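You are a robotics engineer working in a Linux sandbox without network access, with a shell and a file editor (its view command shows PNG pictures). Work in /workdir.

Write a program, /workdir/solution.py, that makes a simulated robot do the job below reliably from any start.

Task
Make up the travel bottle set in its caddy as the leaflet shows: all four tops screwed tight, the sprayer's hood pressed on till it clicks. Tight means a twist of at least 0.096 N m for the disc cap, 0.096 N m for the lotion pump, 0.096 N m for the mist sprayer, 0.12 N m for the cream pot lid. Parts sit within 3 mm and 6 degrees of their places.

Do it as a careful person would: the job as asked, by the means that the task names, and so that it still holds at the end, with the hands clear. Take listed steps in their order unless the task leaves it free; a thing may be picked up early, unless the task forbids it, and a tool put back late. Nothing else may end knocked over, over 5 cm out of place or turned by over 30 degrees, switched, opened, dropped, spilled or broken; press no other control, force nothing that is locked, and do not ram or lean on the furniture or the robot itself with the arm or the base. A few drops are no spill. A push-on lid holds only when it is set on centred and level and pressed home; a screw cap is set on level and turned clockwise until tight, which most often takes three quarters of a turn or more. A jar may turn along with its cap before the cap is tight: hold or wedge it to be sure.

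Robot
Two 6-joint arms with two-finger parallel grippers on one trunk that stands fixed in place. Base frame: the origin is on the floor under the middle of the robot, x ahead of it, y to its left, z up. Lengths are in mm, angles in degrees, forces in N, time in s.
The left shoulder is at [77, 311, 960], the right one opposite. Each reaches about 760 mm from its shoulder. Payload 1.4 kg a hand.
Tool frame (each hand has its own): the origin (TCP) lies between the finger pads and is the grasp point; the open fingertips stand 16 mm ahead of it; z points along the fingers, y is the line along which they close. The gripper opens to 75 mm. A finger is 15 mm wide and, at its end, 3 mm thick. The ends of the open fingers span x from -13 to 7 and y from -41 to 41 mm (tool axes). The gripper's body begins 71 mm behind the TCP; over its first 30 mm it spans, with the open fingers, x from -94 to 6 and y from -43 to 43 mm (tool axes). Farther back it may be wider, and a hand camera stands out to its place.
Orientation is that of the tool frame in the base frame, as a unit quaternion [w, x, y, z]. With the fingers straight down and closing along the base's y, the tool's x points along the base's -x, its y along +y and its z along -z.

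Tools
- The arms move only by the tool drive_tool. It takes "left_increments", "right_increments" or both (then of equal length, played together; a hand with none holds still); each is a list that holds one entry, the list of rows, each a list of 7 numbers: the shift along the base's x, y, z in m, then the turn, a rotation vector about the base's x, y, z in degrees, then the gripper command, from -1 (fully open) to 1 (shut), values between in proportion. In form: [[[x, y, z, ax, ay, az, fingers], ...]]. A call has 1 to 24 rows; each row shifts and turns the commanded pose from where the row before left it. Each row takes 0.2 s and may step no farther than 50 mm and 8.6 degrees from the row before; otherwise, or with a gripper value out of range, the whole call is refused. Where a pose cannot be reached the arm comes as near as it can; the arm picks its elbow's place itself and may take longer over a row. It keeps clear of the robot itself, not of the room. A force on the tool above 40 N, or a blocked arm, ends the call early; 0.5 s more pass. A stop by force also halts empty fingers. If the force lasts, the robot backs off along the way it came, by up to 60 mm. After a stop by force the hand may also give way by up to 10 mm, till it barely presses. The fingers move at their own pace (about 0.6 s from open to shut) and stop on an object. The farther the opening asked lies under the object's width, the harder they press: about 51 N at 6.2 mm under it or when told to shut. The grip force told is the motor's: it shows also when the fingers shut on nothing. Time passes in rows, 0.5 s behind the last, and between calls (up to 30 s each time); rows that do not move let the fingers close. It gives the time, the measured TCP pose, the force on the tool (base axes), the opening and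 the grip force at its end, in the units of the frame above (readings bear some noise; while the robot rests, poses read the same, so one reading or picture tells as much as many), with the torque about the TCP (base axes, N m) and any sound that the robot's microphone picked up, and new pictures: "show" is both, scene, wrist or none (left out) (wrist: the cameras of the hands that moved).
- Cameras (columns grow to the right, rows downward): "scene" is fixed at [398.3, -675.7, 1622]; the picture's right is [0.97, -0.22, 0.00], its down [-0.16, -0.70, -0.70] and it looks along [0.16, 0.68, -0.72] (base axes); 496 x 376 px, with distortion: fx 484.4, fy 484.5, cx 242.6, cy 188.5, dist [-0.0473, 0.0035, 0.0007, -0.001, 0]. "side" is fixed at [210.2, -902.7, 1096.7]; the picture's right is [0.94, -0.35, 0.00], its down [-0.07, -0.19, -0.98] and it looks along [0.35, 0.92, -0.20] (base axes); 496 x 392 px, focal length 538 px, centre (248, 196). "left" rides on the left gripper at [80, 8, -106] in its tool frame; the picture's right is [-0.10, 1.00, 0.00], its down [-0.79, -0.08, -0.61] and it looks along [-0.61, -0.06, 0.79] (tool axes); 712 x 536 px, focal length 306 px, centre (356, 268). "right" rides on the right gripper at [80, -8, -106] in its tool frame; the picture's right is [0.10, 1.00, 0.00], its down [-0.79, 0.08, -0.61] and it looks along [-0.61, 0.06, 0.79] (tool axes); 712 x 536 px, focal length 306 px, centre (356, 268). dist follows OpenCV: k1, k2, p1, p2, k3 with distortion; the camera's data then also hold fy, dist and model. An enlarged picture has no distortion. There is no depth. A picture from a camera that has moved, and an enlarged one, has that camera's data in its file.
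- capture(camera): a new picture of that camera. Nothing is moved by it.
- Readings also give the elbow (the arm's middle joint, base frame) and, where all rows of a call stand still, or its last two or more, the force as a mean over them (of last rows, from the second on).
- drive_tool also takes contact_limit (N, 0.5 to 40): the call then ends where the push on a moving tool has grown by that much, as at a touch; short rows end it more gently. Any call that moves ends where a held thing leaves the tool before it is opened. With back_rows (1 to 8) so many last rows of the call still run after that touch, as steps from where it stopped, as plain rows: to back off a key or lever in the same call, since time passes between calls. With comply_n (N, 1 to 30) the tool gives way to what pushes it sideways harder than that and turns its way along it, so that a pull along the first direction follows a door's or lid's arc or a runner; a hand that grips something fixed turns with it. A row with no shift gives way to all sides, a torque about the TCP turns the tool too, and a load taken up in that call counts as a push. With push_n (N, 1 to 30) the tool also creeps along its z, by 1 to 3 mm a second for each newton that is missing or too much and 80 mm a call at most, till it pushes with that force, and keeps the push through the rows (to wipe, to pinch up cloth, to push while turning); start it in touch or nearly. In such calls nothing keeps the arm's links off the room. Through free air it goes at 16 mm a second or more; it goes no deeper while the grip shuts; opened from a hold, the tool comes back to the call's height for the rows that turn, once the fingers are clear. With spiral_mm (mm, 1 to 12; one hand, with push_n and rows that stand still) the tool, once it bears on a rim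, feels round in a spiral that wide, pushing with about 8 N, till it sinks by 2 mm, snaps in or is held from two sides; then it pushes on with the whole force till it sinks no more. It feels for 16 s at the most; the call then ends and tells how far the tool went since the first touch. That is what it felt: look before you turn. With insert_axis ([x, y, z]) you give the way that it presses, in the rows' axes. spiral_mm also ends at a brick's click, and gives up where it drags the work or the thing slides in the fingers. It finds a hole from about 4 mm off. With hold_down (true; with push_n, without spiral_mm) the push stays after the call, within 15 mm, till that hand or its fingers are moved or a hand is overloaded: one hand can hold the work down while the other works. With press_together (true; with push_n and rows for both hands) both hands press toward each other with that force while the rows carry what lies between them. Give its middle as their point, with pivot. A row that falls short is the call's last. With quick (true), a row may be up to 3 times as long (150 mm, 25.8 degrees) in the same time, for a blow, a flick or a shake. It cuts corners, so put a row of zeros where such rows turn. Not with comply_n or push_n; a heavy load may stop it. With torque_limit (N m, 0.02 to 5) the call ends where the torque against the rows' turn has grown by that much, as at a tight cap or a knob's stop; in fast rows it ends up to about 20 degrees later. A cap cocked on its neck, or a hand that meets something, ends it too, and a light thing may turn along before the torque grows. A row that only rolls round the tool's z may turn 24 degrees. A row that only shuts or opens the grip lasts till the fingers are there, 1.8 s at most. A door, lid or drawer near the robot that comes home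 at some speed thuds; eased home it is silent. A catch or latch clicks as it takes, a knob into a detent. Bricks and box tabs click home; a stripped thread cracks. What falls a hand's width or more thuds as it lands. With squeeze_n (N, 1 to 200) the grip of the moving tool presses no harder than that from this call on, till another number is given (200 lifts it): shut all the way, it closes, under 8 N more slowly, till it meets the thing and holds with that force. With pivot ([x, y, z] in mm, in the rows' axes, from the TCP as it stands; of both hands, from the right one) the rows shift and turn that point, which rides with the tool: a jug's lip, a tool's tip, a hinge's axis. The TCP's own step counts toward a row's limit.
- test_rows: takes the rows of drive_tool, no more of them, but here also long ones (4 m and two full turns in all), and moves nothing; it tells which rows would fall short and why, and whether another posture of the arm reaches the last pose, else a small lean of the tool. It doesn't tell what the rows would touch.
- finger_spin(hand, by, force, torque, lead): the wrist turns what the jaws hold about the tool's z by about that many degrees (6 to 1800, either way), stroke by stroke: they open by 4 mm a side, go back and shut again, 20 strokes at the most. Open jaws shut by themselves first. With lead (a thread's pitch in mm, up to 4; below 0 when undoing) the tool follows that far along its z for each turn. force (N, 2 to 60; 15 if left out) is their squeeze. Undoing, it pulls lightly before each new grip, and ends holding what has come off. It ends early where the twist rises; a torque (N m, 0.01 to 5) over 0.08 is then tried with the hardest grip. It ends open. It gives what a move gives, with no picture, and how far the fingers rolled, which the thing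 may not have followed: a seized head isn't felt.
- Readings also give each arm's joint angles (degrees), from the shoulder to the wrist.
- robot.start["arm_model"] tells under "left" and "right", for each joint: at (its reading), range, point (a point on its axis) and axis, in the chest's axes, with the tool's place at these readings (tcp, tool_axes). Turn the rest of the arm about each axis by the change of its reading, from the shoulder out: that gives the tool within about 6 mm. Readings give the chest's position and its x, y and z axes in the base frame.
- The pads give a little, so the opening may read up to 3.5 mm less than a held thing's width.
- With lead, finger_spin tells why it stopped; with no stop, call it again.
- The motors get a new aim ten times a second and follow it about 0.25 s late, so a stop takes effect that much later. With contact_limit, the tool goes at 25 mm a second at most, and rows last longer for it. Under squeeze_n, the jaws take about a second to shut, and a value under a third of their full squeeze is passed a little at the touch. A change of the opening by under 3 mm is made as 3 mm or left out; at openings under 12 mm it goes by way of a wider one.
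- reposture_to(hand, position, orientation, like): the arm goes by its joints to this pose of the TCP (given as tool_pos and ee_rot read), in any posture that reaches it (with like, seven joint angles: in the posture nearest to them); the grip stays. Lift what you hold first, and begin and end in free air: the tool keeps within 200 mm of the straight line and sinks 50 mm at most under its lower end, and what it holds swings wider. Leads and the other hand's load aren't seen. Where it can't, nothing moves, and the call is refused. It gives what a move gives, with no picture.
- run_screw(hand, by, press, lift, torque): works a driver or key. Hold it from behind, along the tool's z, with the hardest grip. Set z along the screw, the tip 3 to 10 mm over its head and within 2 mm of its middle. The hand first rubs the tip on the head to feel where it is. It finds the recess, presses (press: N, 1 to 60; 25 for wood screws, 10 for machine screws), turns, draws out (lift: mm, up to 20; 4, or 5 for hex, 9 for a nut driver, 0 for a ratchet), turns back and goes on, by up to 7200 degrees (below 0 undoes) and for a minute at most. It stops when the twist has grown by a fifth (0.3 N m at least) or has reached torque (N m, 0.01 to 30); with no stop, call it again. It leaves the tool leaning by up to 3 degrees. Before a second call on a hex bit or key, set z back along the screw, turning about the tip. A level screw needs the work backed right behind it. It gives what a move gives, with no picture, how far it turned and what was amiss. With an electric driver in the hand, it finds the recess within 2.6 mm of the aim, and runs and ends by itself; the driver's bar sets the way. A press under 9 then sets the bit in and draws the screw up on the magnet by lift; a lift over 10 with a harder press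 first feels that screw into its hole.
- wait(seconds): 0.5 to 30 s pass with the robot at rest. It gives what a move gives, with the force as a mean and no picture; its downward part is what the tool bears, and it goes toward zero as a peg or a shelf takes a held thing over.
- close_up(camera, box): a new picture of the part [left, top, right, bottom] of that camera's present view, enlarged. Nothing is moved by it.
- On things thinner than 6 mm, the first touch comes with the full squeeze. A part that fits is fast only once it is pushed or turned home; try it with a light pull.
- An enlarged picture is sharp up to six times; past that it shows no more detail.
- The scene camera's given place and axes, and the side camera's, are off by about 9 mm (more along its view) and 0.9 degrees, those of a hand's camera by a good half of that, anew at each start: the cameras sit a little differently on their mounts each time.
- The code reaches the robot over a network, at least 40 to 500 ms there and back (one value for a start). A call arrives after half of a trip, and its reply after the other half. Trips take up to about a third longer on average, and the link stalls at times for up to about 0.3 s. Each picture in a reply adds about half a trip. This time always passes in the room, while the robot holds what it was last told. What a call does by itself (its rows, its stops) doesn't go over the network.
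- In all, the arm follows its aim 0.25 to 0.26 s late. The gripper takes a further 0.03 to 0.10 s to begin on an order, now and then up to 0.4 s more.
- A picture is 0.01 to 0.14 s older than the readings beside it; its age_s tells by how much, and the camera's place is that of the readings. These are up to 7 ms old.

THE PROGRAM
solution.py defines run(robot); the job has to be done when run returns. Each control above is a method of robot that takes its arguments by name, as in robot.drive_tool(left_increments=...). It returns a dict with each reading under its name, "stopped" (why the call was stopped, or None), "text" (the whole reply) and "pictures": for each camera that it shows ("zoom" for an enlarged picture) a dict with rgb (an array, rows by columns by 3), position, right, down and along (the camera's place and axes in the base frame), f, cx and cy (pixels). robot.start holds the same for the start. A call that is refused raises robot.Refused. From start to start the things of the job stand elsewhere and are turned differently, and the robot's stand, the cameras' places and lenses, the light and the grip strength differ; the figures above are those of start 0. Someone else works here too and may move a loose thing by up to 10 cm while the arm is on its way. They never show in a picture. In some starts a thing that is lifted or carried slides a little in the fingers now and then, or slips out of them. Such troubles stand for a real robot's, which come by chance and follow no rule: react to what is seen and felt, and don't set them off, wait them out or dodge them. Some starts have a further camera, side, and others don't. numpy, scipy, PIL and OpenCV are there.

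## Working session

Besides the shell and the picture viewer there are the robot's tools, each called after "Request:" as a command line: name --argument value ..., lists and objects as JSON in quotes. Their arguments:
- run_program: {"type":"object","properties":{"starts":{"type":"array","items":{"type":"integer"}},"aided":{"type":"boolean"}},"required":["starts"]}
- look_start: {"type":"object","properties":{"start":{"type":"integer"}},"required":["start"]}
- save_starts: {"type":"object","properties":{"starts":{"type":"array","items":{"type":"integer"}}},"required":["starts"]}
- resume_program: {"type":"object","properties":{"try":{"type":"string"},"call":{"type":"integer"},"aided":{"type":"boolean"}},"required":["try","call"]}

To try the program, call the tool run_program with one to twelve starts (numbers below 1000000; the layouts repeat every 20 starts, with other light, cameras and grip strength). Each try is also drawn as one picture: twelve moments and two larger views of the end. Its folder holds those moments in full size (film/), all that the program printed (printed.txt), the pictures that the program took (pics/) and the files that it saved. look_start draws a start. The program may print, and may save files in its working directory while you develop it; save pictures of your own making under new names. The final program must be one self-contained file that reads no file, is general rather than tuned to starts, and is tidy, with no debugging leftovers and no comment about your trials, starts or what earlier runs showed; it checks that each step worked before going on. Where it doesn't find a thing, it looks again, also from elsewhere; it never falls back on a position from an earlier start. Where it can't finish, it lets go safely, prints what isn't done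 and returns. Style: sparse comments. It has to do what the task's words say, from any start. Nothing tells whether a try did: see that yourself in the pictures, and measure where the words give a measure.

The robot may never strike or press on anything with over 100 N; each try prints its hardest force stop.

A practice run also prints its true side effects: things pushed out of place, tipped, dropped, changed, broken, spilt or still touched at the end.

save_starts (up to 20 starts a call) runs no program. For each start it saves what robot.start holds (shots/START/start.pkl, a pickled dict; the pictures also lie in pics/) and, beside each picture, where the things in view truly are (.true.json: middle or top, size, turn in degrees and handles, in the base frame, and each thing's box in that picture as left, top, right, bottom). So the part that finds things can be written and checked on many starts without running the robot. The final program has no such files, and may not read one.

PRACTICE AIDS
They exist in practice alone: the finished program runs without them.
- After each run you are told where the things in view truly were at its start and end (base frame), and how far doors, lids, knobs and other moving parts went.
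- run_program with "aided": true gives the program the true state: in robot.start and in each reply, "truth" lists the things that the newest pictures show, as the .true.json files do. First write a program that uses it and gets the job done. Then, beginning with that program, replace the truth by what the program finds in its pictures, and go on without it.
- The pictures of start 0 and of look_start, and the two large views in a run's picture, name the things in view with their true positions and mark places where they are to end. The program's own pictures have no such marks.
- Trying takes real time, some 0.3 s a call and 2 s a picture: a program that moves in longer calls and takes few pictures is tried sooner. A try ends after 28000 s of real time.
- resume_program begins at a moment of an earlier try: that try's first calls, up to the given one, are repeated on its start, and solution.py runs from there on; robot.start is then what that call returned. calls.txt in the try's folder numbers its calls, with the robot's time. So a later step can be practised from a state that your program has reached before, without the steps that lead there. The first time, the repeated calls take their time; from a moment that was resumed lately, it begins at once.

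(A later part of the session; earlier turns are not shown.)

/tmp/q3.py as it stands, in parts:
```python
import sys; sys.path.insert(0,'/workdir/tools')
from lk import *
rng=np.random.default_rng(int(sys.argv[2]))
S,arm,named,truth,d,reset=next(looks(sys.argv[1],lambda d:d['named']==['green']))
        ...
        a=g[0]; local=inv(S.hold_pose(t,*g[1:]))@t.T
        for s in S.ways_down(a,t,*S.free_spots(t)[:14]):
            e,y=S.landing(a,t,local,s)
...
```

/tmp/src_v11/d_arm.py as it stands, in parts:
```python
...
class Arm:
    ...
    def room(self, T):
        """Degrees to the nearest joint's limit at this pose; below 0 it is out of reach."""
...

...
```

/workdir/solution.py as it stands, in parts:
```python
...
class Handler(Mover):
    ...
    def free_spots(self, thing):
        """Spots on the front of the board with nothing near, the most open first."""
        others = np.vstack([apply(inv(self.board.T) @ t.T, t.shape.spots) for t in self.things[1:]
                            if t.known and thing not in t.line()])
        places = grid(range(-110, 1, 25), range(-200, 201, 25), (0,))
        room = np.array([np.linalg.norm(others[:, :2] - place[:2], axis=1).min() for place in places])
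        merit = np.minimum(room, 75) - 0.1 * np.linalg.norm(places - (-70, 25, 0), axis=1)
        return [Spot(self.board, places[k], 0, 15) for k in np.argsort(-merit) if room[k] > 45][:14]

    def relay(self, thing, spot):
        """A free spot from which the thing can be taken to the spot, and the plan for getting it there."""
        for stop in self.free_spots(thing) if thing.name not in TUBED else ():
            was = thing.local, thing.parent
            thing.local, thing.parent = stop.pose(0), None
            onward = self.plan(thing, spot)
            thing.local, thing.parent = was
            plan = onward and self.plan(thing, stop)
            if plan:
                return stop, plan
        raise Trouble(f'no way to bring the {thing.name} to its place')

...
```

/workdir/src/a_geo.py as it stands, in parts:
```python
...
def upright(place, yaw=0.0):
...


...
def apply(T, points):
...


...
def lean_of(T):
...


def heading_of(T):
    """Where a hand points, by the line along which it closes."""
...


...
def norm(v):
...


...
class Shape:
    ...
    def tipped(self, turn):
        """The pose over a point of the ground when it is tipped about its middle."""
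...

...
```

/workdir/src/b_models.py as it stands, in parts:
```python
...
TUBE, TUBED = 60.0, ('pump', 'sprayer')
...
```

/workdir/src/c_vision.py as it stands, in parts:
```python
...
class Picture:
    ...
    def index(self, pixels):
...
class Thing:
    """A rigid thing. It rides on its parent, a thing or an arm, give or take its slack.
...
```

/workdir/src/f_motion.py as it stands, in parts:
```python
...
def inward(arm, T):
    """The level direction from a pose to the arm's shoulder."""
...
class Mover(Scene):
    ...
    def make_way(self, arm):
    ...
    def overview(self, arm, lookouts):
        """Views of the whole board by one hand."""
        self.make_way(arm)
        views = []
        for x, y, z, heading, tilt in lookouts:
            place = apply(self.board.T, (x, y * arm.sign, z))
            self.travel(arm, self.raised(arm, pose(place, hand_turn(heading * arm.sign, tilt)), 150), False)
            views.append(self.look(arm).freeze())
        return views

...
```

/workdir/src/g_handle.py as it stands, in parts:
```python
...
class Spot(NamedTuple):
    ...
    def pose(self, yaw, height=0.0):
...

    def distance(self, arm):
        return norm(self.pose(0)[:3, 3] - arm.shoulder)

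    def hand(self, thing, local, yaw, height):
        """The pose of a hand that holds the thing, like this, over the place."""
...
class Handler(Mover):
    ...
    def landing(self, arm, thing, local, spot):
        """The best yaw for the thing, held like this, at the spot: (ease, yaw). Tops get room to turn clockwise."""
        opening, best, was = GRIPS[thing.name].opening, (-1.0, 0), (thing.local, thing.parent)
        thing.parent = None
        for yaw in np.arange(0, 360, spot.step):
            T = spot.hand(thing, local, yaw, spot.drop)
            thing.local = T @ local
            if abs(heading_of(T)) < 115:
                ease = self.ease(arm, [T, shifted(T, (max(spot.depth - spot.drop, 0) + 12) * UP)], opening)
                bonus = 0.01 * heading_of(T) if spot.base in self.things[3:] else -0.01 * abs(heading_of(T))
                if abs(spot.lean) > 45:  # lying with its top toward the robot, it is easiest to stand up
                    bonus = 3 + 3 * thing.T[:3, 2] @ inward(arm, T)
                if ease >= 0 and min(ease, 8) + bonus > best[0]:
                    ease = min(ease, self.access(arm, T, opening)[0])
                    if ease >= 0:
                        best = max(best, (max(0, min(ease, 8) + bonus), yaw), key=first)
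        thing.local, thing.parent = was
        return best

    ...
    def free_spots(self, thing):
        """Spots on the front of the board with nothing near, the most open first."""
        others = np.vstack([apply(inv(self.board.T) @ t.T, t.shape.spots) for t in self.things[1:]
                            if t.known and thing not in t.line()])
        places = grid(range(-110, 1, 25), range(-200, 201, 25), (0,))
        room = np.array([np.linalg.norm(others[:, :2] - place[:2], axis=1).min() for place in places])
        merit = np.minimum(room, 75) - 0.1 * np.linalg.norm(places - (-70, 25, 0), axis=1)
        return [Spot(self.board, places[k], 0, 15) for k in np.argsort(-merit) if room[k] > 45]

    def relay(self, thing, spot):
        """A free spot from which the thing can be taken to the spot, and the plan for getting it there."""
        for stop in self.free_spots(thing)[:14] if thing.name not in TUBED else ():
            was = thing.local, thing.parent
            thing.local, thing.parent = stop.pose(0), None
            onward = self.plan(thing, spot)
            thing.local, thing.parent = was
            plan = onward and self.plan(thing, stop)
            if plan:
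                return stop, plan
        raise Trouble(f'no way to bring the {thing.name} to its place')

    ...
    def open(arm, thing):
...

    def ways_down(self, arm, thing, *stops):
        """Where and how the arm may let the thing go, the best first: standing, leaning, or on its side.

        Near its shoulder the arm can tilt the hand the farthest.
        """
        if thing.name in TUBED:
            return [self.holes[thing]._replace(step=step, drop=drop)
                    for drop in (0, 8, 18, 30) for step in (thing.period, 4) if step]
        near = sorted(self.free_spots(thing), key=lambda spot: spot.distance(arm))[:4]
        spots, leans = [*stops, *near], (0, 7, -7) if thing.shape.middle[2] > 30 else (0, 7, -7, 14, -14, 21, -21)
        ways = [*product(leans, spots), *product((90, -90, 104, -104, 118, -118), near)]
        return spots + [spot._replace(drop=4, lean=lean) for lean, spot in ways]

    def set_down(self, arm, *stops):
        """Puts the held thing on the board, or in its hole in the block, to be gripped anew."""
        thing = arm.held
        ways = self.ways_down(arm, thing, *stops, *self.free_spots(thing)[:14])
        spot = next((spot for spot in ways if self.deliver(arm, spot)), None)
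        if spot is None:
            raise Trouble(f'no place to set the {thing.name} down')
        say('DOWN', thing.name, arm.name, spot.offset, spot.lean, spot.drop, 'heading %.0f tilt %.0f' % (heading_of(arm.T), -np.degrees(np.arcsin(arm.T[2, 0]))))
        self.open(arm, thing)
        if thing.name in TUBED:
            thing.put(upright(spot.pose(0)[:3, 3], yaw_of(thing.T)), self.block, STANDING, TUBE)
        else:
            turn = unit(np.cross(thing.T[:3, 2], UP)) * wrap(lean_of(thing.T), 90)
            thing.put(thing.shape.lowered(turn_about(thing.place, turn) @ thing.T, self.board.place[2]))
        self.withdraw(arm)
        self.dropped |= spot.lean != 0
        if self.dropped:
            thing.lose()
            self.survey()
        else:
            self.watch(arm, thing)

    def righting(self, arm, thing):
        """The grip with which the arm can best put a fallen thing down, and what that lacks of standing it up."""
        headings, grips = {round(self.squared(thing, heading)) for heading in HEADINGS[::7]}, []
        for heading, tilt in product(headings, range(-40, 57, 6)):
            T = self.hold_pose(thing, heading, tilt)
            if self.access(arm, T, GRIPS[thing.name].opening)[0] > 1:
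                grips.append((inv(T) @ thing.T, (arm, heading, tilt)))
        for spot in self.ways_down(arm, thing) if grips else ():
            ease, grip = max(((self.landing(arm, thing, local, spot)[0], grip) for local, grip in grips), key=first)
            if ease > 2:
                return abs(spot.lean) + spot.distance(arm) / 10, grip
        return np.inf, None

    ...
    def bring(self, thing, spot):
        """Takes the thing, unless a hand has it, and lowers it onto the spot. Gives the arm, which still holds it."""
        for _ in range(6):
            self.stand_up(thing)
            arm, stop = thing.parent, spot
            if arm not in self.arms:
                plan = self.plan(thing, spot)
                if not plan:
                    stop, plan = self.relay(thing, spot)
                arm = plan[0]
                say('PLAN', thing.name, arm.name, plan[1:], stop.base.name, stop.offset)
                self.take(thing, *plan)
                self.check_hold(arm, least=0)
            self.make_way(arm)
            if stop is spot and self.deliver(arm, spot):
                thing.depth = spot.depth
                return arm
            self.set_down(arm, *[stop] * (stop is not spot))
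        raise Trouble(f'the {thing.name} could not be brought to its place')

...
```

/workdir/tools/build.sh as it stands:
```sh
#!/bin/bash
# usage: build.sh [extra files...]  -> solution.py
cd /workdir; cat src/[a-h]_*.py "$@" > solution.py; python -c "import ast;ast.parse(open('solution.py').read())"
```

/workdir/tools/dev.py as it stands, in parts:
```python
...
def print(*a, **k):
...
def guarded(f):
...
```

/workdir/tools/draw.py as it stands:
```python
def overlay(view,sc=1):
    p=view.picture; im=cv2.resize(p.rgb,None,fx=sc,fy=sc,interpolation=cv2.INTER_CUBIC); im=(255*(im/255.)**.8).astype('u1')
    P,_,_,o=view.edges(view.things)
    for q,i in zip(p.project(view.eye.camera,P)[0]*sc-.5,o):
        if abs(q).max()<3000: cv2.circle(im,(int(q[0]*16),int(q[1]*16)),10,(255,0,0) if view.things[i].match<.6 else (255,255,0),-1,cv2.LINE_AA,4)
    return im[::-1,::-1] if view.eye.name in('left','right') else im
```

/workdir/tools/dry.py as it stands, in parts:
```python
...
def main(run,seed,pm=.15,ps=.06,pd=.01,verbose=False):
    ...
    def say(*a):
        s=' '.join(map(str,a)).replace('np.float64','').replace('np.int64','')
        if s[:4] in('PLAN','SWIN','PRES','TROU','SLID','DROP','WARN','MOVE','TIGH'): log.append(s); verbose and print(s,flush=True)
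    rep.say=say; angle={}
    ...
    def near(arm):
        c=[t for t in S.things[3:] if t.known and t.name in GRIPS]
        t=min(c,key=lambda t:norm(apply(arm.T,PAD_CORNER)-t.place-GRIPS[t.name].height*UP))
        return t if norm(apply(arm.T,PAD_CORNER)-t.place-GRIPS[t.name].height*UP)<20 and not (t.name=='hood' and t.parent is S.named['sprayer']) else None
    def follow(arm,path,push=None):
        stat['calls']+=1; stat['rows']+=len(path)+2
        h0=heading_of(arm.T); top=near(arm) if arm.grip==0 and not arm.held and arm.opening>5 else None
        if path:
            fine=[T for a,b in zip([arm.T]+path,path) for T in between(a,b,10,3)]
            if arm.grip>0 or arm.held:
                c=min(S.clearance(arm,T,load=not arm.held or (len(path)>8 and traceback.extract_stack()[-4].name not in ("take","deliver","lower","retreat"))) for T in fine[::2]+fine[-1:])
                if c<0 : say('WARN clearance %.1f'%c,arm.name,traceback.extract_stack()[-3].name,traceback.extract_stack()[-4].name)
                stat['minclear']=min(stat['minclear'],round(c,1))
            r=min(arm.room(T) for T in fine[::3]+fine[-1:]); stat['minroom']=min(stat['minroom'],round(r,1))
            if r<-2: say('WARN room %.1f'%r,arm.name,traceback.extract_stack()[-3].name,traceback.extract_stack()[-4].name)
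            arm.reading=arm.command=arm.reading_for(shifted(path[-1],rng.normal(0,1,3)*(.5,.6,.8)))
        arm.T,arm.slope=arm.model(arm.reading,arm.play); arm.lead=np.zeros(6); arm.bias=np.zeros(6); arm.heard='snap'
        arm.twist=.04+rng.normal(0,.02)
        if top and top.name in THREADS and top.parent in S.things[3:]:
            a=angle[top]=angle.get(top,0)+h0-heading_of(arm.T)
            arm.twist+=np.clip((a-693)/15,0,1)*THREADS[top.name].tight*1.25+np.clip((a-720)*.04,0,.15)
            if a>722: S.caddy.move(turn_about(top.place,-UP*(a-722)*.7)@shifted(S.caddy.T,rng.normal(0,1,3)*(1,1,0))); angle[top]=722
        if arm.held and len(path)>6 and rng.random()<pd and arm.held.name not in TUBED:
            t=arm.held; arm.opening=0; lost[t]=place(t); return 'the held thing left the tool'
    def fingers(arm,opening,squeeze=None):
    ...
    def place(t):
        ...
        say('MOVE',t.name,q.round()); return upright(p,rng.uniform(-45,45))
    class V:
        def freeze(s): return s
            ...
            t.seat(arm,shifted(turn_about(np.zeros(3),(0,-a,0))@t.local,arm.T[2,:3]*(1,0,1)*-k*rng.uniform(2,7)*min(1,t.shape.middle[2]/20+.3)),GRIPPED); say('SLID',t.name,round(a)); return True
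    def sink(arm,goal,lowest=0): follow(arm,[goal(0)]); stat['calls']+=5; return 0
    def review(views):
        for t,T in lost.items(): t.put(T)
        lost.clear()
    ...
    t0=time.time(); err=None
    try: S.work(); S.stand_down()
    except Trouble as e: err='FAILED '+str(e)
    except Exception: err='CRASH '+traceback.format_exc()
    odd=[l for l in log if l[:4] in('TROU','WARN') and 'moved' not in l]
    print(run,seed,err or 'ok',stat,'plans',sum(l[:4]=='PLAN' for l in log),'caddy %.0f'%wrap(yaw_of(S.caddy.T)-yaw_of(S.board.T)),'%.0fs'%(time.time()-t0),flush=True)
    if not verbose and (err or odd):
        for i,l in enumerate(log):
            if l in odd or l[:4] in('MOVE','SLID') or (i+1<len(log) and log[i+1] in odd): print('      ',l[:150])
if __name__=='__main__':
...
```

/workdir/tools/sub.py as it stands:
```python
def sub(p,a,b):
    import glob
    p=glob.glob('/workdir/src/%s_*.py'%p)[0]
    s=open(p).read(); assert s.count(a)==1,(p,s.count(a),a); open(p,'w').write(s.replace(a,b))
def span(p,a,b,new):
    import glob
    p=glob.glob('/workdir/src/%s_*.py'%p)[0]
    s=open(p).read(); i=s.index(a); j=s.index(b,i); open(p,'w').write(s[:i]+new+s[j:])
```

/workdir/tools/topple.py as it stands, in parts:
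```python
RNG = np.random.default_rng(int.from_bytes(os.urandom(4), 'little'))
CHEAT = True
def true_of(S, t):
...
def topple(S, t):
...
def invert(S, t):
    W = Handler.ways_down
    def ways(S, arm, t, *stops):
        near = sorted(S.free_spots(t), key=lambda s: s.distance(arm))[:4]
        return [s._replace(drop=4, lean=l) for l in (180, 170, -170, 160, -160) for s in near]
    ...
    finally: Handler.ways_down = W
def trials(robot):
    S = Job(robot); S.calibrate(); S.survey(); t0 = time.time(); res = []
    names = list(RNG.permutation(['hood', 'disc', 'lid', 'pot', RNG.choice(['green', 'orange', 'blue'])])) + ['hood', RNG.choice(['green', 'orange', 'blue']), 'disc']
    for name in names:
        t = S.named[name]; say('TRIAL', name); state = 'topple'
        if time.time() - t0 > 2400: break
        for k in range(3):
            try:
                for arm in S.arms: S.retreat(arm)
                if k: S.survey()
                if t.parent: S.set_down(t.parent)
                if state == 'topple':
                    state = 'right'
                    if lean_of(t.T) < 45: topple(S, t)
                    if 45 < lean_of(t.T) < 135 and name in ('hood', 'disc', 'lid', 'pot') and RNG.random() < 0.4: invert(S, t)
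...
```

```bash
cd /workdir; python - <<'E'
import sys; sys.path.insert(0,'/workdir/tools')
from sub import *
span('g','''    def ways_down(self''','''        spot = next((spot for spot in ways''','''    def ways_down(self, thing, *stops):
        """Where and how the thing may be let go, the best first: standing, leaning, or on its side."""
        if thing.name in TUBED:
            return [self.holes[thing]._replace(step=step, drop=drop)
                    for drop in (0, 8, 18, 30) for step in (thing.period, 4) if step]
        spots = [*stops, *self.free_spots(thing)]
        leans = (0, 7, -7) if thing.shape.middle[2] > 30 else (0, 7, -7, 14, -14, 21, -21)
        ways = product(leans + (90, -90, 104, -104, 118, -118), spots)
        return spots + [spot._replace(drop=4, lean=lean) for lean, spot in ways]

    def set_down(self, arm, *stops):
        """Puts the held thing on the board, or in its hole in the block, to be gripped anew."""
        thing = arm.held
''')
sub('g','spot = next((spot for spot in ways if self','spot = next((spot for spot in self.ways_down(thing, *stops) if self')
sub('g','for spot in self.ways_down(arm, thing) if grips','for spot in self.ways_down(thing) if grips')
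sub('g','return abs(spot.lean) + spot.distance(arm) / 10, grip','return abs(spot.lean) - ease, grip')
sub('g','''    def distance(self, arm):
        return norm(self.pose(0)[:3, 3] - arm.shoulder)

''','')
sub('g','for k in np.argsort(-merit) if room[k] > 45]','for k in np.argsort(-merit) if room[k] > 45][:14]')
sub('g','for stop in self.free_spots(thing)[:14] if','for stop in self.free_spots(thing) if')
sub('g','''            if abs(heading_of(T)) < 115:
''','''            if abs(heading_of(T)) < 115 and T[2, 2] < 0 and T[2, 0] < 0.75:
''')
sub('g','bonus = 3 + 3 * thing.T[:3, 2] @ inward(arm, T)','bonus = 5 - 5 * thing.T[0, 2]')
sub('g','''            self.make_way(arm)
            if stop is spot and''','''            if stop is spot and''')
sub('g','''            return 0
        for attempt in range(10):''','''            return 0
        self.make_way(arm)
        for attempt in range(10):''')
s=open('tools/dry.py').read()
s=s.replace("""        t=min(c,key""","""        f=[t for t in c if t.parent is None and lean_of(t.T)>45 and norm(arm.T[:3,3]-apply(t.T,t.shape.middle))<16]
        if f: return f[0]
        t=min(c,key""")
s=s.replace("lost[t]=place(t); return 'the held","lost[t]=fallen(t); return 'the held")
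s=s.replace("    class V:","""    def fallen(t):
        T=place(t); u=rng.random()
        if u<.25: return T
        T=T@upright((0,0,0),rng.uniform(0,360))@t.shape.tipped((0,180 if u>.85 and t.name in('hood','disc') else 90,0))
        say('MOVE fell',round(lean_of(T)),round(np.degrees(np.arctan2(*T[1::-1,2])))); return T
    def lose(t): lost.setdefault(t,t.T); t.local,t.parent,t.rest,t.done=None,None,None,False
    Thing.lose=lose
    class V:""")
s=s.replace("'MOVE','TIGH')","'MOVE','TIGH','RIGH','DOWN')").replace("if l in odd or l[:4] in('MOVE','SLID')","if l in odd or l[:4] in('MOVE','SLID','RIGH','DOWN')")
open('tools/dry.py','w').write(s)
s=open('/tmp/q3.py').read().replace("S.ways_down(a,t,*S.free_spots(t)[:14])","S.ways_down(t)"); open('/tmp/q3.py','w').write(s)
s=open('tools/topple.py').read().replace("def ways(S, arm, t, *stops):","def ways(S, t, *stops):").replace("near = sorted(S.free_spots(t), key=lambda s: s.distance(arm))[:4]","near = S.free_spots(t)").replace('CHEAT = True','CHEAT = False'); open('tools/topple.py','w').write(s)
E
cat /tmp/bash_jobs.1000/9c58b7a351a0/rc; export OMP_NUM_THREADS=1 OPENBLAS_NUM_THREADS=1; timeout 500 python /tmp/q3.py 031_start88 1 30 > /tmp/o2 2>&1 & timeout 500 python /tmp/q3.py 031_start93 2 30 > /tmp/o3 2>&1; wait; cat /tmp/o2 /tmp/o3
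```

```text
pot [573 -45] 90 -68 | l h-68 t44 -> h-105 t44 lean90 e14 at [515  50] | r h75 t44 -> h-75 t-46 lean0 e3 at [515  75] 12s
disc [507 186] 90 18 | l h18 t38 -> h-105 t38 lean90 e14 at [515  50] | r h75 t44 -> h-75 t-39 lean-7 e6 at [515  50] 27s
green [515 238] 90 81 | l h81 t-34 -> h-0 t56 lean0 e8 at [ 565 -100] 2s
green [475 234] 90 -138 | l h42 t14 -> h-15 t14 lean-90 e11 at [565 125] | l h-15 t26 -> h-0 t26 lean-90 e18 at [565  50] | l h0 t26 -> h-0 t26 lean-90 e18 at [565  50] | l h0 t26 -> h-0 t26 lean-90 e18 at [565  50] 11s
pot [552 113] 90 -166 | l h14 t50 -> h75 t-40 lean0 e7 at [515  50] 2s
disc [521  61] 180 51 | r h28 t50 -> h-67 t-40 lean-90 e15 at [490  50] | l h-67 t50 -> h83 t-40 lean0 e4 at [515  50] 33s
hood [529  -6] 90 3 | l h3 t26 -> h-105 t26 lean90 e14 at [515  50] | r h75 t44 -> h-75 t-39 lean-7 e6 at [515  50] 20s
hood [518 161] 180 115 | l h84 t-40 -> h-104 t50 lean90 e14 at [515  50] | r h76 t44 -> h-74 t-39 lean-7 e7 at [515  50] 43s
green [562 203] 90 -81 | l h-81 t44 -> h-30 t44 lean90 e9 at [ 565 -100] | r h-30 t26 -> h90 t26 lean90 e13 at [ 565 -100] | r h90 t26 -> h90 t26 lean90 e13 at [ 565 -100] | r h90 t26 -> h90 t26 lean90 e13 at [ 565 -100] 19s
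hood [455 124] 90 121 | l h-59 t56 -> h75 t-34 lean0 e6 at [515  50] 1s
lid [481 122] 90 167 | l h-13 t56 -> h75 t-13 lean-21 e7 at [515  50] 20s
blue [566  48] 90 -171 | l h9 t44 -> h75 t-46 lean0 e7 at [515 100] 6s
pot [565 129] 180 97 | l h97 t-40 -> h-105 t50 lean90 e14 at [515  50] | r h75 t44 -> h-75 t-46 lean0 e3 at [515  75] 20s
hood [481 187] 180 117 | r h56 t50 -> h-74 t-40 lean-90 e14 at [515  50] | l h-74 t50 -> h76 t-40 lean0 e5 at [515  50] 39s
pot [501  12] 90 -116 | r h64 t50 -> h-75 t-40 lean0 e3 at [515  75] 1s
orange [502 151] 90 -25 | l h-25 t38 -> h-90 t38 lean90 e13 at [540 175] | l h-90 t8 -> h-105 t8 lean90 e14 at [540 175] | l h-105 t8 -> h-105 t8 lean90 e14 at [540 175] | l h-105 t8 -> h-105 t8 lean90 e14 at [540 175] 20s
lid [534 180] 90 16 | l h16 t26 -> h-105 t26 lean90 e14 at [515  50] | r h75 t32 -> h-75 t-37 lean-21 e6 at [515  50] 27s
hood [479 243] 180 -88 | r h56 t50 -> h-69 t-40 lean-90 e15 at [490  50] | l h-69 t50 -> h81 t-40 lean0 e5 at [515  50] 43s
blue [487 164] 90 -134 | l h-134 t-40 -> h-0 t50 lean0 e8 at [515 100] 7s
green [503 236] 90 70 | l h70 t-34 -> h-0 t56 lean0 e8 at [ 565 -100] 2s
disc [493  39] 90 -108 | r h72 t44 -> h-75 t-39 lean-7 e6 at [515  50] 16s
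disc [578 162] 90 51 | l h51 t20 -> h-105 t20 lean90 e14 at [515  50] | r h75 t44 -> h-75 t-39 lean-7 e6 at [515  50] 18s
hood [502  76] 180 -2 | l h84 t-40 -> h-102 t50 lean90 e14 at [515  50] | r h78 t44 -> h-72 t-39 lean-7 e0 at [515  50] 37s
pot [548  55] 180 146 | l h-34 t56 -> h75 t-34 lean-90 e14 at [515  50] | r h75 t44 -> h-75 t-46 lean0 e3 at [515  75] 15s
pot [492 244] 90 126 | l h-54 t50 -> h75 t-40 lean0 e7 at [515  50] 1s
green [550 -85] 90 -46 | r h-46 t26 -> h90 t26 lean90 e13 at [ 565 -100] | r h90 t26 -> h90 t26 lean90 e13 at [ 565 -100] | r h90 t26 -> h90 t26 lean90 e13 at [ 565 -100] | r h90 t26 -> h90 t26 lean90 e13 at [ 565 -100] 20s
lid [470 -19] 90 -40 | l h-40 t26 -> h-105 t26 lean90 e14 at [515  50] | r h75 t32 -> h-75 t-37 lean-21 e6 at [515  50] 32s
pot [553 110] 90 84 | l h84 t-40 -> h-0 t50 lean0 e8 at [515  50] 1s
green [574 -42] 90 -128 | r h52 t38 -> h-90 t-45 lean-7 e7 at [ 565 -100] 0s
hood [492 181] 180 36 | l h84 t-40 -> h-109 t50 lean90 e15 at [515  50] | r h71 t50 -> h-79 t-40 lean0 e2 at [515  50] 49s
blue [537  96] 90 -24 | l h-24 t8 -> h-106 t8 lean90 e14 at [540 100] | r h74 t44 -> h-1 t44 lean-90 e18 at [540 100] | l h-1 t50 -> h74 t-40 lean0 e7 at [540 100] 26s
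hood [507 120] 90 66 | l h66 t-40 -> h-1 t50 lean0 e7 at [515  50] 5s
hood [503 -31] 90 4 | l h4 t20 -> h-106 t20 lean90 e14 at [515  50] | r h74 t50 -> h-76 t-40 lean0 e5 at [515  50] 26s
hood [551  13] 90 -10 | l h-10 t20 -> h-106 t20 lean90 e14 at [515  50] | r h74 t50 -> h-76 t-40 lean0 e5 at [515  50] 24s
lid [541 -58] 180 -107 | NONE 3s
pot [539 193] 90 -34 | l h-34 t8 -> h-106 t8 lean90 e14 at [515  50] | r h74 t38 -> h-76 t-45 lean-7 e2 at [515  75] 30s
lid [519 106] 90 -22 | l h-22 t8 -> h-106 t8 lean90 e14 at [515  50] | r h74 t32 -> h-76 t-37 lean-21 e5 at [515  50] 32s
pot [531 186] 90 69 | l h69 t-34 -> h-1 t56 lean0 e8 at [515  50] 2s
lid [497  82] 180 -144 | NONE 4s
disc [542  60] 90 121 | l h-59 t50 -> h74 t-40 lean0 e4 at [515  50] 1s
green [503 236] 90 96 | l h96 t-40 -> h-1 t50 lean0 e8 at [ 565 -100] 2s
hood [479 -36] 180 37 | l h28 t50 -> h68 t-40 lean-90 e15 at [515  50] | r h68 t50 -> h-67 t-40 lean0 e1 at [490  50] 55s
pot [559 -61] 90 -4 | l h-4 t38 -> h-106 t38 lean90 e14 at [515  50] | r h74 t38 -> h-76 t-45 lean-7 e2 at [515  75] 20s
disc [518 223] 90 27 | l h27 t-10 -> h-1 t59 lean21 e3 at [515  50] 14s
disc [532  77] 90 -98 | r h82 t50 -> h-76 t-40 lean0 e4 at [515  50] 10s
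green [553 -90] 90 -176 | l h4 t44 -> h89 t-46 lean0 e7 at [540 225] 2s
hood [558 -57] 180 173 | l h0 t50 -> h67 t-40 lean-90 e14 at [515  50] | r h67 t50 -> h-68 t-40 lean0 e4 at [490  50] 38s
blue [525 167] 90 -113 | l h-113 t-34 -> h-1 t56 lean0 e8 at [540 100] 2s
pot [512 132] 90 132 | l h-48 t50 -> h74 t-40 lean0 e7 at [515  50] 1s
orange [461 237] 90 -149 | l h31 t56 -> h74 t-34 lean0 e7 at [540 175] 2s
hood [486 116] 90 -19 | l h-19 t8 -> h-106 t8 lean90 e14 at [515  50] | r h74 t50 -> h-76 t-40 lean0 e5 at [515  50] 29s
disc [558  90] 90 -34 | l h-34 t14 -> h-106 t14 lean90 e14 at [515  50] | r h74 t50 -> h-76 t-40 lean0 e4 at [515  50] 20s
hood [576 110] 90 -164 | l h16 t50 -> h74 t-40 lean0 e5 at [515  50] 1s
pot [524 147] 180 18 | l h-72 t50 -> h74 t-40 lean-90 e14 at [515  50] | r h74 t38 -> h-76 t-45 lean-7 e2 at [515  75] 18s
lid [491 -59] 180 146 | NONE 3s
hood [480  -7] 90 115 | l h-65 t50 -> h74 t-40 lean0 e5 at [515  50] 16s
hood [469 234] 90 -92 | l h-92 t-40 -> h-1 t50 lean0 e7 at [515  50] 2s
pot [500 142] 180 -11 | l h79 t-40 -> h-106 t50 lean90 e14 at [515  50] | r h74 t38 -> h-76 t-45 lean-7 e2 at [515  75] 31s
hood [528 118] 90 141 | l h-39 t50 -> h74 t-40 lean0 e5 at [515  50] 1scat: /tmp/bash_jobs.1000/9c58b7a351a0/rc: No such file or directory
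```

```bash
cd /workdir; kill -- -$(cat /tmp/bash_jobs.1000/9c58b7a351a0/pid); export OMP_NUM_THREADS=1 OPENBLAS_NUM_THREADS=1; timeout 570 python tools/dry.py many 0 3 .1 .03 .08 > /tmp/o2 2>&1 & timeout 570 python tools/dry.py many 3 6 .1 .03 .08 > /tmp/o3 2>&1; wait; cat /tmp/o2 /tmp/o3
```

```text
021_start0 0 ok {'calls': 789, 'rows': 4315, 'looks': 146, 'minclear': np.float64(3.0), 'minroom': np.float64(3.7)} plans 13 caddy -2 60s
021_start1 1 ok {'calls': 772, 'rows': 3955, 'looks': 124, 'minclear': np.float64(2.7), 'minroom': np.float64(3.1)} plans 9 caddy -1 48s
021_start2 2 ok {'calls': 851, 'rows': 4778, 'looks': 161, 'minclear': np.float64(2.1), 'minroom': np.float64(2.8)} plans 11 caddy -2 69s
       SLID pump -15
       MOVE hood [-4.  9. -0.]
       MOVE fell 90 -20
       TROUBLE ['hood'] the left arm was stopped: the held thing left the tool
       RIGHTING hood 90 right (-20, 50)
       DOWN hood right [-60.  25.   0.] 90 4 heading 106 tilt 50
       RIGHTING hood 90 left (-74, 50)
       DOWN hood left [-60.  25.   0.] 0 0 heading 76 tilt -40
       MOVE hood [-4. 16. -0.]
       TROUBLE ['hood'] the left arm was stopped: the held thing left the tool
021_start5 3 ok {'calls': 971, 'rows': 6339, 'looks': 237, 'minclear': np.float64(2.8), 'minroom': np.float64(0.5)} plans 12 caddy -1 198s
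       MOVE disc [ -0. 162.   0.]
       MOVE fell 90 -71
       TROUBLE ['disc'] the left arm was stopped: the held thing left the tool
       RIGHTING disc 90 left (-71, 14)
       DOWN disc left [-60.  25.   0.] 90 4 heading -100 tilt 14
       RIGHTING disc 90 right (80, 50)
       DOWN disc right [-60.  25.   0.] 0 0 heading -70 tilt -40
       MOVE hood [-5. 20.  0.]
       MOVE fell 180 -141
       TROUBLE ['hood'] the right arm was stopped: the held thing left the tool
       RIGHTING hood 180 left (-84, 50)
       DOWN hood left [-60.  25.   0.] -90 4 heading 68 tilt -40
       RIGHTING hood 90 right (68, 50)
       MOVE hood [-110.  -62.    0.]
       MOVE fell 180 -144
       TROUBLE ['hood'] the right arm was stopped: the held thing left the tool
       RIGHTING hood 180 right (-84, -34)
       DOWN hood right [-60.  25.   0.] 90 4 heading 35 tilt 56
       RIGHTING hood 90 left (35, 2)
       DOWN hood left [-60.  25.   0.] 90 4 heading -115 tilt 2
       RIGHTING hood 90 right (65, 50)
       MOVE hood [-125.  -41.    0.]
       MOVE fell 90 27
       TROUBLE ['hood'] the right arm was stopped: the held thing left the tool
       RIGHTING hood 90 right (27, 44)
       DOWN hood right [-60.  25.   0.] 90 4 heading 110 tilt 44
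       RIGHTING hood 90 left (-70, 50)
       DOWN hood left [-60.  25.   0.] 0 0 heading 80 tilt -40
       MOVE lid [-111.  -99.    0.]
021_start6 4 ok {'calls': 747, 'rows': 3982, 'looks': 127, 'minclear': np.float64(3.0), 'minroom': np.float64(2.7)} plans 10 caddy -3 46s
021_start8 5 ok {'calls': 879, 'rows': 5268, 'looks': 193, 'minclear': np.float64(2.9), 'minroom': np.float64(0.1)} plans 12 caddy -2 97s
       SLID orange -11
       MOVE pot [ 18. -76.  -0.]
       MOVE fell 90 -62
       TROUBLE ['pot'] the left arm was stopped: the held thing left the tool
       RIGHTING pot 90 left (-62, 44)
       DOWN pot left [-60.  25.   0.] 90 4 heading -104 tilt 44
       RIGHTING pot 90 right (76, 38)
       DOWN pot right [-60.  50.   0.] -7 4 heading -74 tilt -45
       MOVE disc [-12. -92.  -0.]
       MOVE disc [-10. 148.   0.]
       MOVE fell 180 100
       TROUBLE ['disc'] the left arm was stopped: the held thing left the tool
       RIGHTING disc 180 left (-112, -40)
       DOWN disc left [-60.  25.   0.] 90 4 heading -102 tilt 50
       RIGHTING disc 90 right (78, 44)
       DOWN disc right [-60.  25.   0.] -7 4 heading -72 tilt -39
```

```bash
cd /workdir; cat tools/full.py; python - <<'E'
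s=open('/workdir/tools/topple.py').read()
s=s[:s.index('def trials')]
s+='''_bring = Handler.bring
VICTIMS = ['hood', RNG.choice(['disc', 'pot', 'blue', 'orange', 'disc', 'pot', 'lid'])]
def bring(S, t, spot):
    if t.name in VICTIMS and t.parent is None:
        VICTIMS.remove(t.name); say('TRIAL', t.name)
        topple(S, t)
        if 45 < lean_of(t.T) < 135 and t.name in ('hood', 'disc') and RNG.random() < 0.25: invert(S, t)
        print(t.name, 'tipped to %.0f' % lean_of(t.T))
    return _bring(S, t, spot)
Handler.bring = bring
run = guarded(run)
'''
open('/workdir/tools/fell.py','w').write(s)
E
tools/build.sh tools/dev.py tools/fell.py
```

```text
run = guarded(run)
```

Request:
run_program --starts '[304,210,211,212,213,214,216,217,218]' --aided true

```text
start 304: the program ran to its end; ended at 2515 s after 1187 calls; force stops 0; side effects: none; picture: runs/035_start304/film.png
truly, at the start (base frame, mm): green refill bottle middle [500.0, 235.0, 792.0], turned -90.0 degrees; orange refill bottle middle [500.0, 160.0, 792.0], turned -90.0 degrees; blue refill bottle middle [500.0, 85.0, 792.0], turned -90.0 degrees; pink cream pot middle [500.0, 5.0, 773.0], turned -90.0 degrees; disc cap middle [490.0, -75.0, 760.0], turned -90.0 degrees; lotion pump middle [656.0, -110.0, 803.0], turned -90.0 degrees; mist sprayer middle [660.0, -185.0, 802.0], turned -90.0 degrees; sprayer hood middle [555.0, -185.0, 761.0], turned 180.0 degrees; cream pot lid middle [480.0, -160.0, 756.0], turned -90.0 degrees; grey work board middle [575.0, 25.0, 777.0], turned -90.0 degrees; bottle caddy middle [655.0, 110.0, 765.0], turned -90.0 degrees
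truly, at the end (base frame, mm): green refill bottle middle [655.0, 209.0, 798.0], turned -94.0 degrees; orange refill bottle middle [651.0, 145.0, 798.0], turned -95.0 degrees; blue refill bottle middle [648.0, 80.0, 798.0], turned -93.0 degrees; pink cream pot middle [644.0, 15.0, 779.0], turned -95.0 degrees; disc cap middle [655.0, 209.0, 843.0], turned -56.0 degrees; lotion pump middle [648.0, 145.0, 820.0], turned -95.0 degrees; mist sprayer middle [648.0, 80.0, 819.0], turned -43.0 degrees; sprayer hood middle [648.0, 80.0, 861.0], turned 174.0 degrees; cream pot lid middle [644.0, 15.0, 803.0], turned -92.0 degrees; hair towel middle [576.0, 576.0, 763.0], its own corners [[556.0, 567.0, 745.0], [682.0, 479.0, 748.0], [667.0, 660.0, 745.0], [465.0, 712.0, 745.0]], 33% lying open; bottle caddy middle [650.0, 113.0, 765.0], turned -93.0 degrees
disc tipped to 90
hood tipped to 90
The set is made up.

start 210: the program ran to its end; ended at 2350 s after 1366 calls; force stops 0; side effects: none; picture: runs/035_start210/film.png
truly, at the start (base frame, mm): green refill bottle middle [500.0, 235.0, 792.0], turned -90.0 degrees; orange refill bottle middle [500.0, 160.0, 792.0], turned -90.0 degrees; blue refill bottle middle [500.0, 85.0, 792.0], turned -90.0 degrees; pink cream pot middle [500.0, 5.0, 773.0], turned -90.0 degrees; disc cap middle [490.0, -75.0, 760.0], turned -90.0 degrees; lotion pump middle [656.0, -110.0, 803.0], turned -90.0 degrees; mist sprayer middle [660.0, -185.0, 802.0], turned -90.0 degrees; sprayer hood middle [555.0, -185.0, 761.0], turned 180.0 degrees; cream pot lid middle [480.0, -160.0, 756.0], turned -90.0 degrees; grey work board middle [575.0, 25.0, 777.0], turned -90.0 degrees; bottle caddy middle [655.0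, 110.0, 765.0], turned -90.0 degrees
truly, at the end (base frame, mm): green refill bottle middle [654.0, 210.0, 798.0], turned -92.0 degrees; orange refill bottle middle [651.0, 146.0, 798.0], turned -92.0 degrees; blue refill bottle middle [649.0, 81.0, 798.0], turned -92.0 degrees; pink cream pot middle [646.0, 16.0, 779.0], turned -4.0 degrees; disc cap middle [654.0, 210.0, 843.0], turned -55.0 degrees; lotion pump middle [647.0, 146.0, 820.0], turned -92.0 degrees; mist sprayer middle [649.0, 81.0, 819.0], turned -38.0 degrees; sprayer hood middle [649.0, 81.0, 861.0], turned -136.0 degrees; cream pot lid middle [646.0, 16.0, 803.0], turned -87.0 degrees; hair towel middle [576.0, 576.0, 763.0], its own corners [[556.0, 567.0, 745.0], [682.0, 479.0, 748.0], [667.0, 660.0, 745.0], [465.0, 712.0, 745.0]], 33% lying open; bottle caddy middle [650.0, 114.0, 765.0], turned -92.0 degrees
pot tipped to 90
hood tipped to 90
The set is made up.

start 211: the program ran to its end; ended at 2039 s after 1143 calls; force stops 0; side effects: none; picture: runs/035_start211/film.png
truly, at the start (base frame, mm): green refill bottle middle [500.0, 235.0, 792.0], turned -90.0 degrees; orange refill bottle middle [500.0, 160.0, 792.0], turned -90.0 degrees; blue refill bottle middle [500.0, 85.0, 792.0], turned -90.0 degrees; pink cream pot middle [500.0, 5.0, 773.0], turned -90.0 degrees; disc cap middle [490.0, -75.0, 760.0], turned -90.0 degrees; lotion pump middle [656.0, -110.0, 803.0], turned -90.0 degrees; mist sprayer middle [660.0, -185.0, 802.0], turned -90.0 degrees; sprayer hood middle [555.0, -185.0, 761.0], turned 180.0 degrees; cream pot lid middle [480.0, -160.0, 756.0], turned -90.0 degrees; grey work board middle [575.0, 25.0, 777.0], turned -90.0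 degrees; bottle caddy middle [655.0, 110.0, 765.0], turned -90.0 degrees
truly, at the end (base frame, mm): green refill bottle middle [656.0, 209.0, 798.0], turned -94.0 degrees; orange refill bottle middle [652.0, 145.0, 798.0], turned -94.0 degrees; blue refill bottle middle [648.0, 80.0, 798.0], turned -94.0 degrees; pink cream pot middle [642.0, 15.0, 779.0], turned -96.0 degrees; disc cap middle [656.0, 209.0, 843.0], turned -45.0 degrees; lotion pump middle [648.0, 145.0, 820.0], turned -93.0 degrees; mist sprayer middle [648.0, 80.0, 819.0], turned -30.0 degrees; sprayer hood middle [648.0, 80.0, 861.0], turned -148.0 degrees; cream pot lid middle [642.0, 15.0, 803.0], turned -52.0 degrees; hair towel middle [576.0, 576.0, 763.0], its own corners [[556.0, 567.0, 745.0], [682.0, 479.0, 748.0], [667.0, 660.0, 745.0], [465.0, 712.0, 745.0]], 33% lying open; bottle caddy middle [649.0, 113.0, 765.0], turned -94.0 degrees
disc tipped to 90
hood tipped to 0
The set is made up.

start 212: the program ran to its end; ended at 4858 s after 2073 calls; force stops 0; side effects: none; picture: runs/035_start212/film.png
truly, at the start (base frame, mm): green refill bottle middle [500.0, 235.0, 792.0], turned -90.0 degrees; orange refill bottle middle [500.0, 160.0, 792.0], turned -90.0 degrees; blue refill bottle middle [500.0, 85.0, 792.0], turned -90.0 degrees; pink cream pot middle [500.0, 5.0, 773.0], turned -90.0 degrees; disc cap middle [490.0, -75.0, 760.0], turned -90.0 degrees; lotion pump middle [656.0, -110.0, 803.0], turned -90.0 degrees; mist sprayer middle [660.0, -185.0, 802.0], turned -90.0 degrees; sprayer hood middle [555.0, -185.0, 761.0], turned 180.0 degrees; cream pot lid middle [480.0, -160.0, 756.0], turned -90.0 degrees; hair towel middle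 [576.0, 576.0, 763.0], its own corners [[556.0, 567.0, 745.0], [682.0, 479.0, 748.0], [667.0, 660.0, 745.0], [465.0, 712.0, 745.0]], 33% lying open
truly, at the end (base frame, mm): green refill bottle middle [657.0, 206.0, 798.0], turned -92.0 degrees; orange refill bottle middle [655.0, 142.0, 798.0], turned -91.0 degrees; blue refill bottle middle [654.0, 78.0, 798.0], turned -92.0 degrees; pink cream pot middle [652.0, 11.0, 779.0], turned -92.0 degrees; disc cap middle [657.0, 206.0, 843.0], turned -54.0 degrees; lotion pump middle [651.0, 142.0, 820.0], turned -89.0 degrees; mist sprayer middle [654.0, 78.0, 819.0], turned -58.0 degrees; sprayer hood middle [654.0, 78.0, 861.0], turned -140.0 degrees; cream pot lid middle [493.0, 87.0, 756.0], turned -16.0 degrees; hair towel middle [576.0, 576.0, 763.0], its own corners [[556.0, 567.0, 745.0], [682.0, 479.0, 748.0], [667.0, 660.0, 745.0], [465.0, 712.0, 745.0]], 33% lying open; bottle caddy middle [654.0, 110.0, 765.0], turned -92.0 degrees
hood tipped to 180
lid tipped to 180
Stopped: the lid has fallen over and could not be stood up.
Not done: lid.

start 213: the program ran to its end; ended at 2595 s after 1387 calls; force stops 0; side effects: none; picture: runs/035_start213/film.png
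truly, at the start (base frame, mm): green refill bottle middle [500.0, 235.0, 792.0], turned -90.0 degrees; orange refill bottle middle [500.0, 160.0, 792.0], turned -90.0 degrees; blue refill bottle middle [500.0, 85.0, 792.0], turned -90.0 degrees; pink cream pot middle [500.0, 5.0, 773.0], turned -90.0 degrees; disc cap middle [490.0, -75.0, 760.0], turned -90.0 degrees; lotion pump middle [656.0, -110.0, 803.0], turned -90.0 degrees; mist sprayer middle [660.0, -185.0, 802.0], turned -90.0 degrees; sprayer hood middle [555.0, -185.0, 761.0], turned 180.0 degrees; cream pot lid middle [480.0, -160.0, 756.0], turned -90.0 degrees; grey work board middle [575.0, 25.0, 777.0], turned -90.0 degrees; bottle caddy middle [655.0, 110.0, 765.0], turned -90.0 degrees
truly, at the end (base frame, mm): green refill bottle middle [660.0, 210.0, 798.0], turned -94.0 degrees; orange refill bottle middle [658.0, 145.0, 798.0], turned -93.0 degrees; blue refill bottle middle [654.0, 82.0, 798.0], turned -92.0 degrees; pink cream pot middle [652.0, 16.0, 779.0], turned -95.0 degrees; disc cap middle [660.0, 210.0, 843.0], turned 66.0 degrees; lotion pump middle [654.0, 145.0, 820.0], turned -89.0 degrees; mist sprayer middle [654.0, 82.0, 819.0], turned -49.0 degrees; sprayer hood middle [654.0, 82.0, 861.0], turned -79.0 degrees; cream pot lid middle [652.0, 16.0, 803.0], turned -91.0 degrees; hair towel middle [576.0, 576.0, 763.0], its own corners [[556.0, 567.0, 745.0], [682.0, 479.0, 748.0], [667.0, 660.0, 745.0], [465.0, 712.0, 745.0]], 33% lying open; bottle caddy middle [656.0, 114.0, 765.0], turned -92.0 degrees
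disc tipped to 180
hood tipped to 90
The set is made up.

start 214: the program ran to its end; ended at 2578 s after 1185 calls; force stops 0; side effects: none; picture: runs/035_start214/film.png
truly, at the start (base frame, mm): green refill bottle middle [500.0, 235.0, 792.0], turned -90.0 degrees; orange refill bottle middle [500.0, 160.0, 792.0], turned -90.0 degrees; blue refill bottle middle [500.0, 85.0, 792.0], turned -90.0 degrees; pink cream pot middle [500.0, 5.0, 773.0], turned -90.0 degrees; disc cap middle [490.0, -75.0, 760.0], turned -90.0 degrees; lotion pump middle [656.0, -110.0, 803.0], turned -90.0 degrees; mist sprayer middle [660.0, -185.0, 802.0], turned -90.0 degrees; sprayer hood middle [555.0, -185.0, 761.0], turned 180.0 degrees; cream pot lid middle [480.0, -160.0, 756.0], turned -90.0 degrees; grey work board middle [575.0, 25.0, 777.0], turned -90.0 degrees; bottle caddy middle [655.0, 110.0, 765.0], turned -90.0 degrees
truly, at the end (base frame, mm): green refill bottle middle [654.0, 209.0, 798.0], turned -93.0 degrees; orange refill bottle middle [654.0, 145.0, 798.0], turned -93.0 degrees; blue refill bottle middle [652.0, 81.0, 798.0], turned -91.0 degrees; pink cream pot middle [652.0, 15.0, 779.0], turned -93.0 degrees; disc cap middle [654.0, 209.0, 843.0], turned -50.0 degrees; lotion pump middle [650.0, 145.0, 820.0], turned -92.0 degrees; mist sprayer middle [652.0, 81.0, 819.0], turned -29.0 degrees; sprayer hood middle [652.0, 81.0, 861.0], turned 137.0 degrees; cream pot lid middle [652.0, 15.0, 803.0], turned -86.0 degrees; hair towel middle [576.0, 576.0, 763.0], its own corners [[556.0, 567.0, 745.0], [682.0, 479.0, 748.0], [667.0, 660.0, 745.0], [465.0, 712.0, 745.0]], 33% lying open; bottle caddy middle [653.0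, 113.0, 765.0], turned -91.0 degrees
hood tipped to 180
The set is made up.

start 216: the program ran to its end; ended at 2384 s after 1281 calls; force stops 0; side effects: none; picture: runs/035_start216/film.png
truly, at the start (base frame, mm): green refill bottle middle [500.0, 235.0, 792.0], turned -90.0 degrees; orange refill bottle middle [500.0, 160.0, 792.0], turned -90.0 degrees; blue refill bottle middle [500.0, 85.0, 792.0], turned -90.0 degrees; pink cream pot middle [500.0, 5.0, 773.0], turned -90.0 degrees; disc cap middle [490.0, -75.0, 760.0], turned -90.0 degrees; lotion pump middle [656.0, -110.0, 803.0], turned -90.0 degrees; mist sprayer middle [660.0, -185.0, 802.0], turned -90.0 degrees; sprayer hood middle [555.0, -185.0, 761.0], turned 180.0 degrees; cream pot lid middle [480.0, -160.0, 756.0], turned -90.0 degrees; hair towel middle [576.0, 576.0, 763.0], its own corners [[556.0, 567.0, 745.0], [682.0, 479.0, 748.0], [667.0, 660.0, 745.0], [465.0, 712.0, 745.0]], 33% lying open
truly, at the end (base frame, mm): green refill bottle middle [662.0, 208.0, 798.0], turned -92.0 degrees; orange refill bottle middle [660.0, 144.0, 798.0], turned -92.0 degrees; blue refill bottle middle [658.0, 79.0, 798.0], turned -92.0 degrees; pink cream pot middle [655.0, 13.0, 779.0], turned -94.0 degrees; disc cap middle [662.0, 208.0, 843.0], turned -61.0 degrees; lotion pump middle [656.0, 144.0, 820.0], turned -90.0 degrees; mist sprayer middle [658.0, 79.0, 819.0], turned -68.0 degrees; sprayer hood middle [658.0, 79.0, 861.0], turned 110.0 degrees; cream pot lid middle [655.0, 13.0, 803.0], turned -89.0 degrees; hair towel middle [576.0, 576.0, 763.0], its own corners [[556.0, 567.0, 745.0], [682.0, 479.0, 748.0], [667.0, 660.0, 745.0], [465.0,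 712.0, 745.0]], 33% lying open
orange tipped to 90
hood tipped to 180
The set is made up.

start 217: the program ran to its end; ended at 2202 s after 1249 calls; force stops 0; side effects: none; picture: runs/035_start217/film.png
truly, at the start (base frame, mm): green refill bottle middle [500.0, 235.0, 792.0], turned -90.0 degrees; orange refill bottle middle [500.0, 160.0, 792.0], turned -90.0 degrees; blue refill bottle middle [500.0, 85.0, 792.0], turned -90.0 degrees; pink cream pot middle [500.0, 5.0, 773.0], turned -90.0 degrees; disc cap middle [490.0, -75.0, 760.0], turned -90.0 degrees; lotion pump middle [656.0, -110.0, 803.0], turned -90.0 degrees; mist sprayer middle [660.0, -185.0, 802.0], turned -90.0 degrees; sprayer hood middle [555.0, -185.0, 761.0], turned 180.0 degrees; cream pot lid middle [480.0, -160.0, 756.0], turned -90.0 degrees; grey work board middle [575.0, 25.0, 777.0], turned -90.0 degrees; bottle caddy middle [655.0, 110.0, 765.0], turned -90.0 degrees
truly, at the end (base frame, mm): green refill bottle middle [656.0, 208.0, 798.0], turned -94.0 degrees; orange refill bottle middle [654.0, 143.0, 798.0], turned -92.0 degrees; blue refill bottle middle [653.0, 81.0, 798.0], turned -92.0 degrees; pink cream pot middle [650.0, 14.0, 779.0], turned -94.0 degrees; disc cap middle [656.0, 208.0, 843.0], turned -57.0 degrees; lotion pump middle [651.0, 143.0, 820.0], turned -87.0 degrees; mist sprayer middle [653.0, 81.0, 819.0], turned -28.0 degrees; sprayer hood middle [653.0, 81.0, 861.0], turned -57.0 degrees; cream pot lid middle [650.0, 14.0, 803.0], turned -82.0 degrees; hair towel middle [576.0, 576.0, 763.0], its own corners [[556.0, 567.0, 745.0], [682.0, 479.0, 748.0], [667.0, 660.0, 745.0], [465.0, 712.0, 745.0]], 33% lying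 open; bottle caddy middle [653.0, 112.0, 765.0], turned -92.0 degrees
blue tipped to 90
hood tipped to 180
The set is made up.

start 218: the program ran to its end; ended at 2611 s after 1530 calls; force stops 0; side effects: none; picture: runs/035_start218/film.png
truly, at the start (base frame, mm): green refill bottle middle [500.0, 235.0, 792.0], turned -90.0 degrees; orange refill bottle middle [500.0, 160.0, 792.0], turned -90.0 degrees; blue refill bottle middle [500.0, 85.0, 792.0], turned -90.0 degrees; pink cream pot middle [500.0, 5.0, 773.0], turned -90.0 degrees; disc cap middle [490.0, -75.0, 760.0], turned -90.0 degrees; lotion pump middle [656.0, -110.0, 803.0], turned -90.0 degrees; mist sprayer middle [660.0, -185.0, 802.0], turned -90.0 degrees; sprayer hood middle [555.0, -185.0, 761.0], turned 180.0 degrees; cream pot lid middle [480.0, -160.0, 756.0], turned -90.0 degrees; grey work board middle [575.0, 25.0, 777.0], turned -90.0 degrees; bottle caddy middle [655.0, 110.0, 765.0], turned -90.0 degrees
truly, at the end (base frame, mm): green refill bottle middle [664.0, 213.0, 798.0], turned -87.0 degrees; orange refill bottle middle [667.0, 149.0, 798.0], turned -87.0 degrees; blue refill bottle middle [670.0, 85.0, 798.0], turned -88.0 degrees; pink cream pot middle [673.0, 19.0, 779.0], turned -89.0 degrees; disc cap middle [664.0, 213.0, 843.0], turned -51.0 degrees; lotion pump middle [664.0, 149.0, 820.0], turned -87.0 degrees; mist sprayer middle [670.0, 85.0, 819.0], turned -56.0 degrees; sprayer hood middle [670.0, 85.0, 861.0], turned -110.0 degrees; cream pot lid middle [673.0, 19.0, 803.0], turned -90.0 degrees; hair towel middle [576.0, 576.0, 763.0], its own corners [[556.0, 567.0, 745.0], [682.0, 479.0, 748.0], [667.0, 660.0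, 745.0], [465.0, 712.0, 745.0]], 33% lying open
pot tipped to 90
hood tipped to 180
The set is made up.
```

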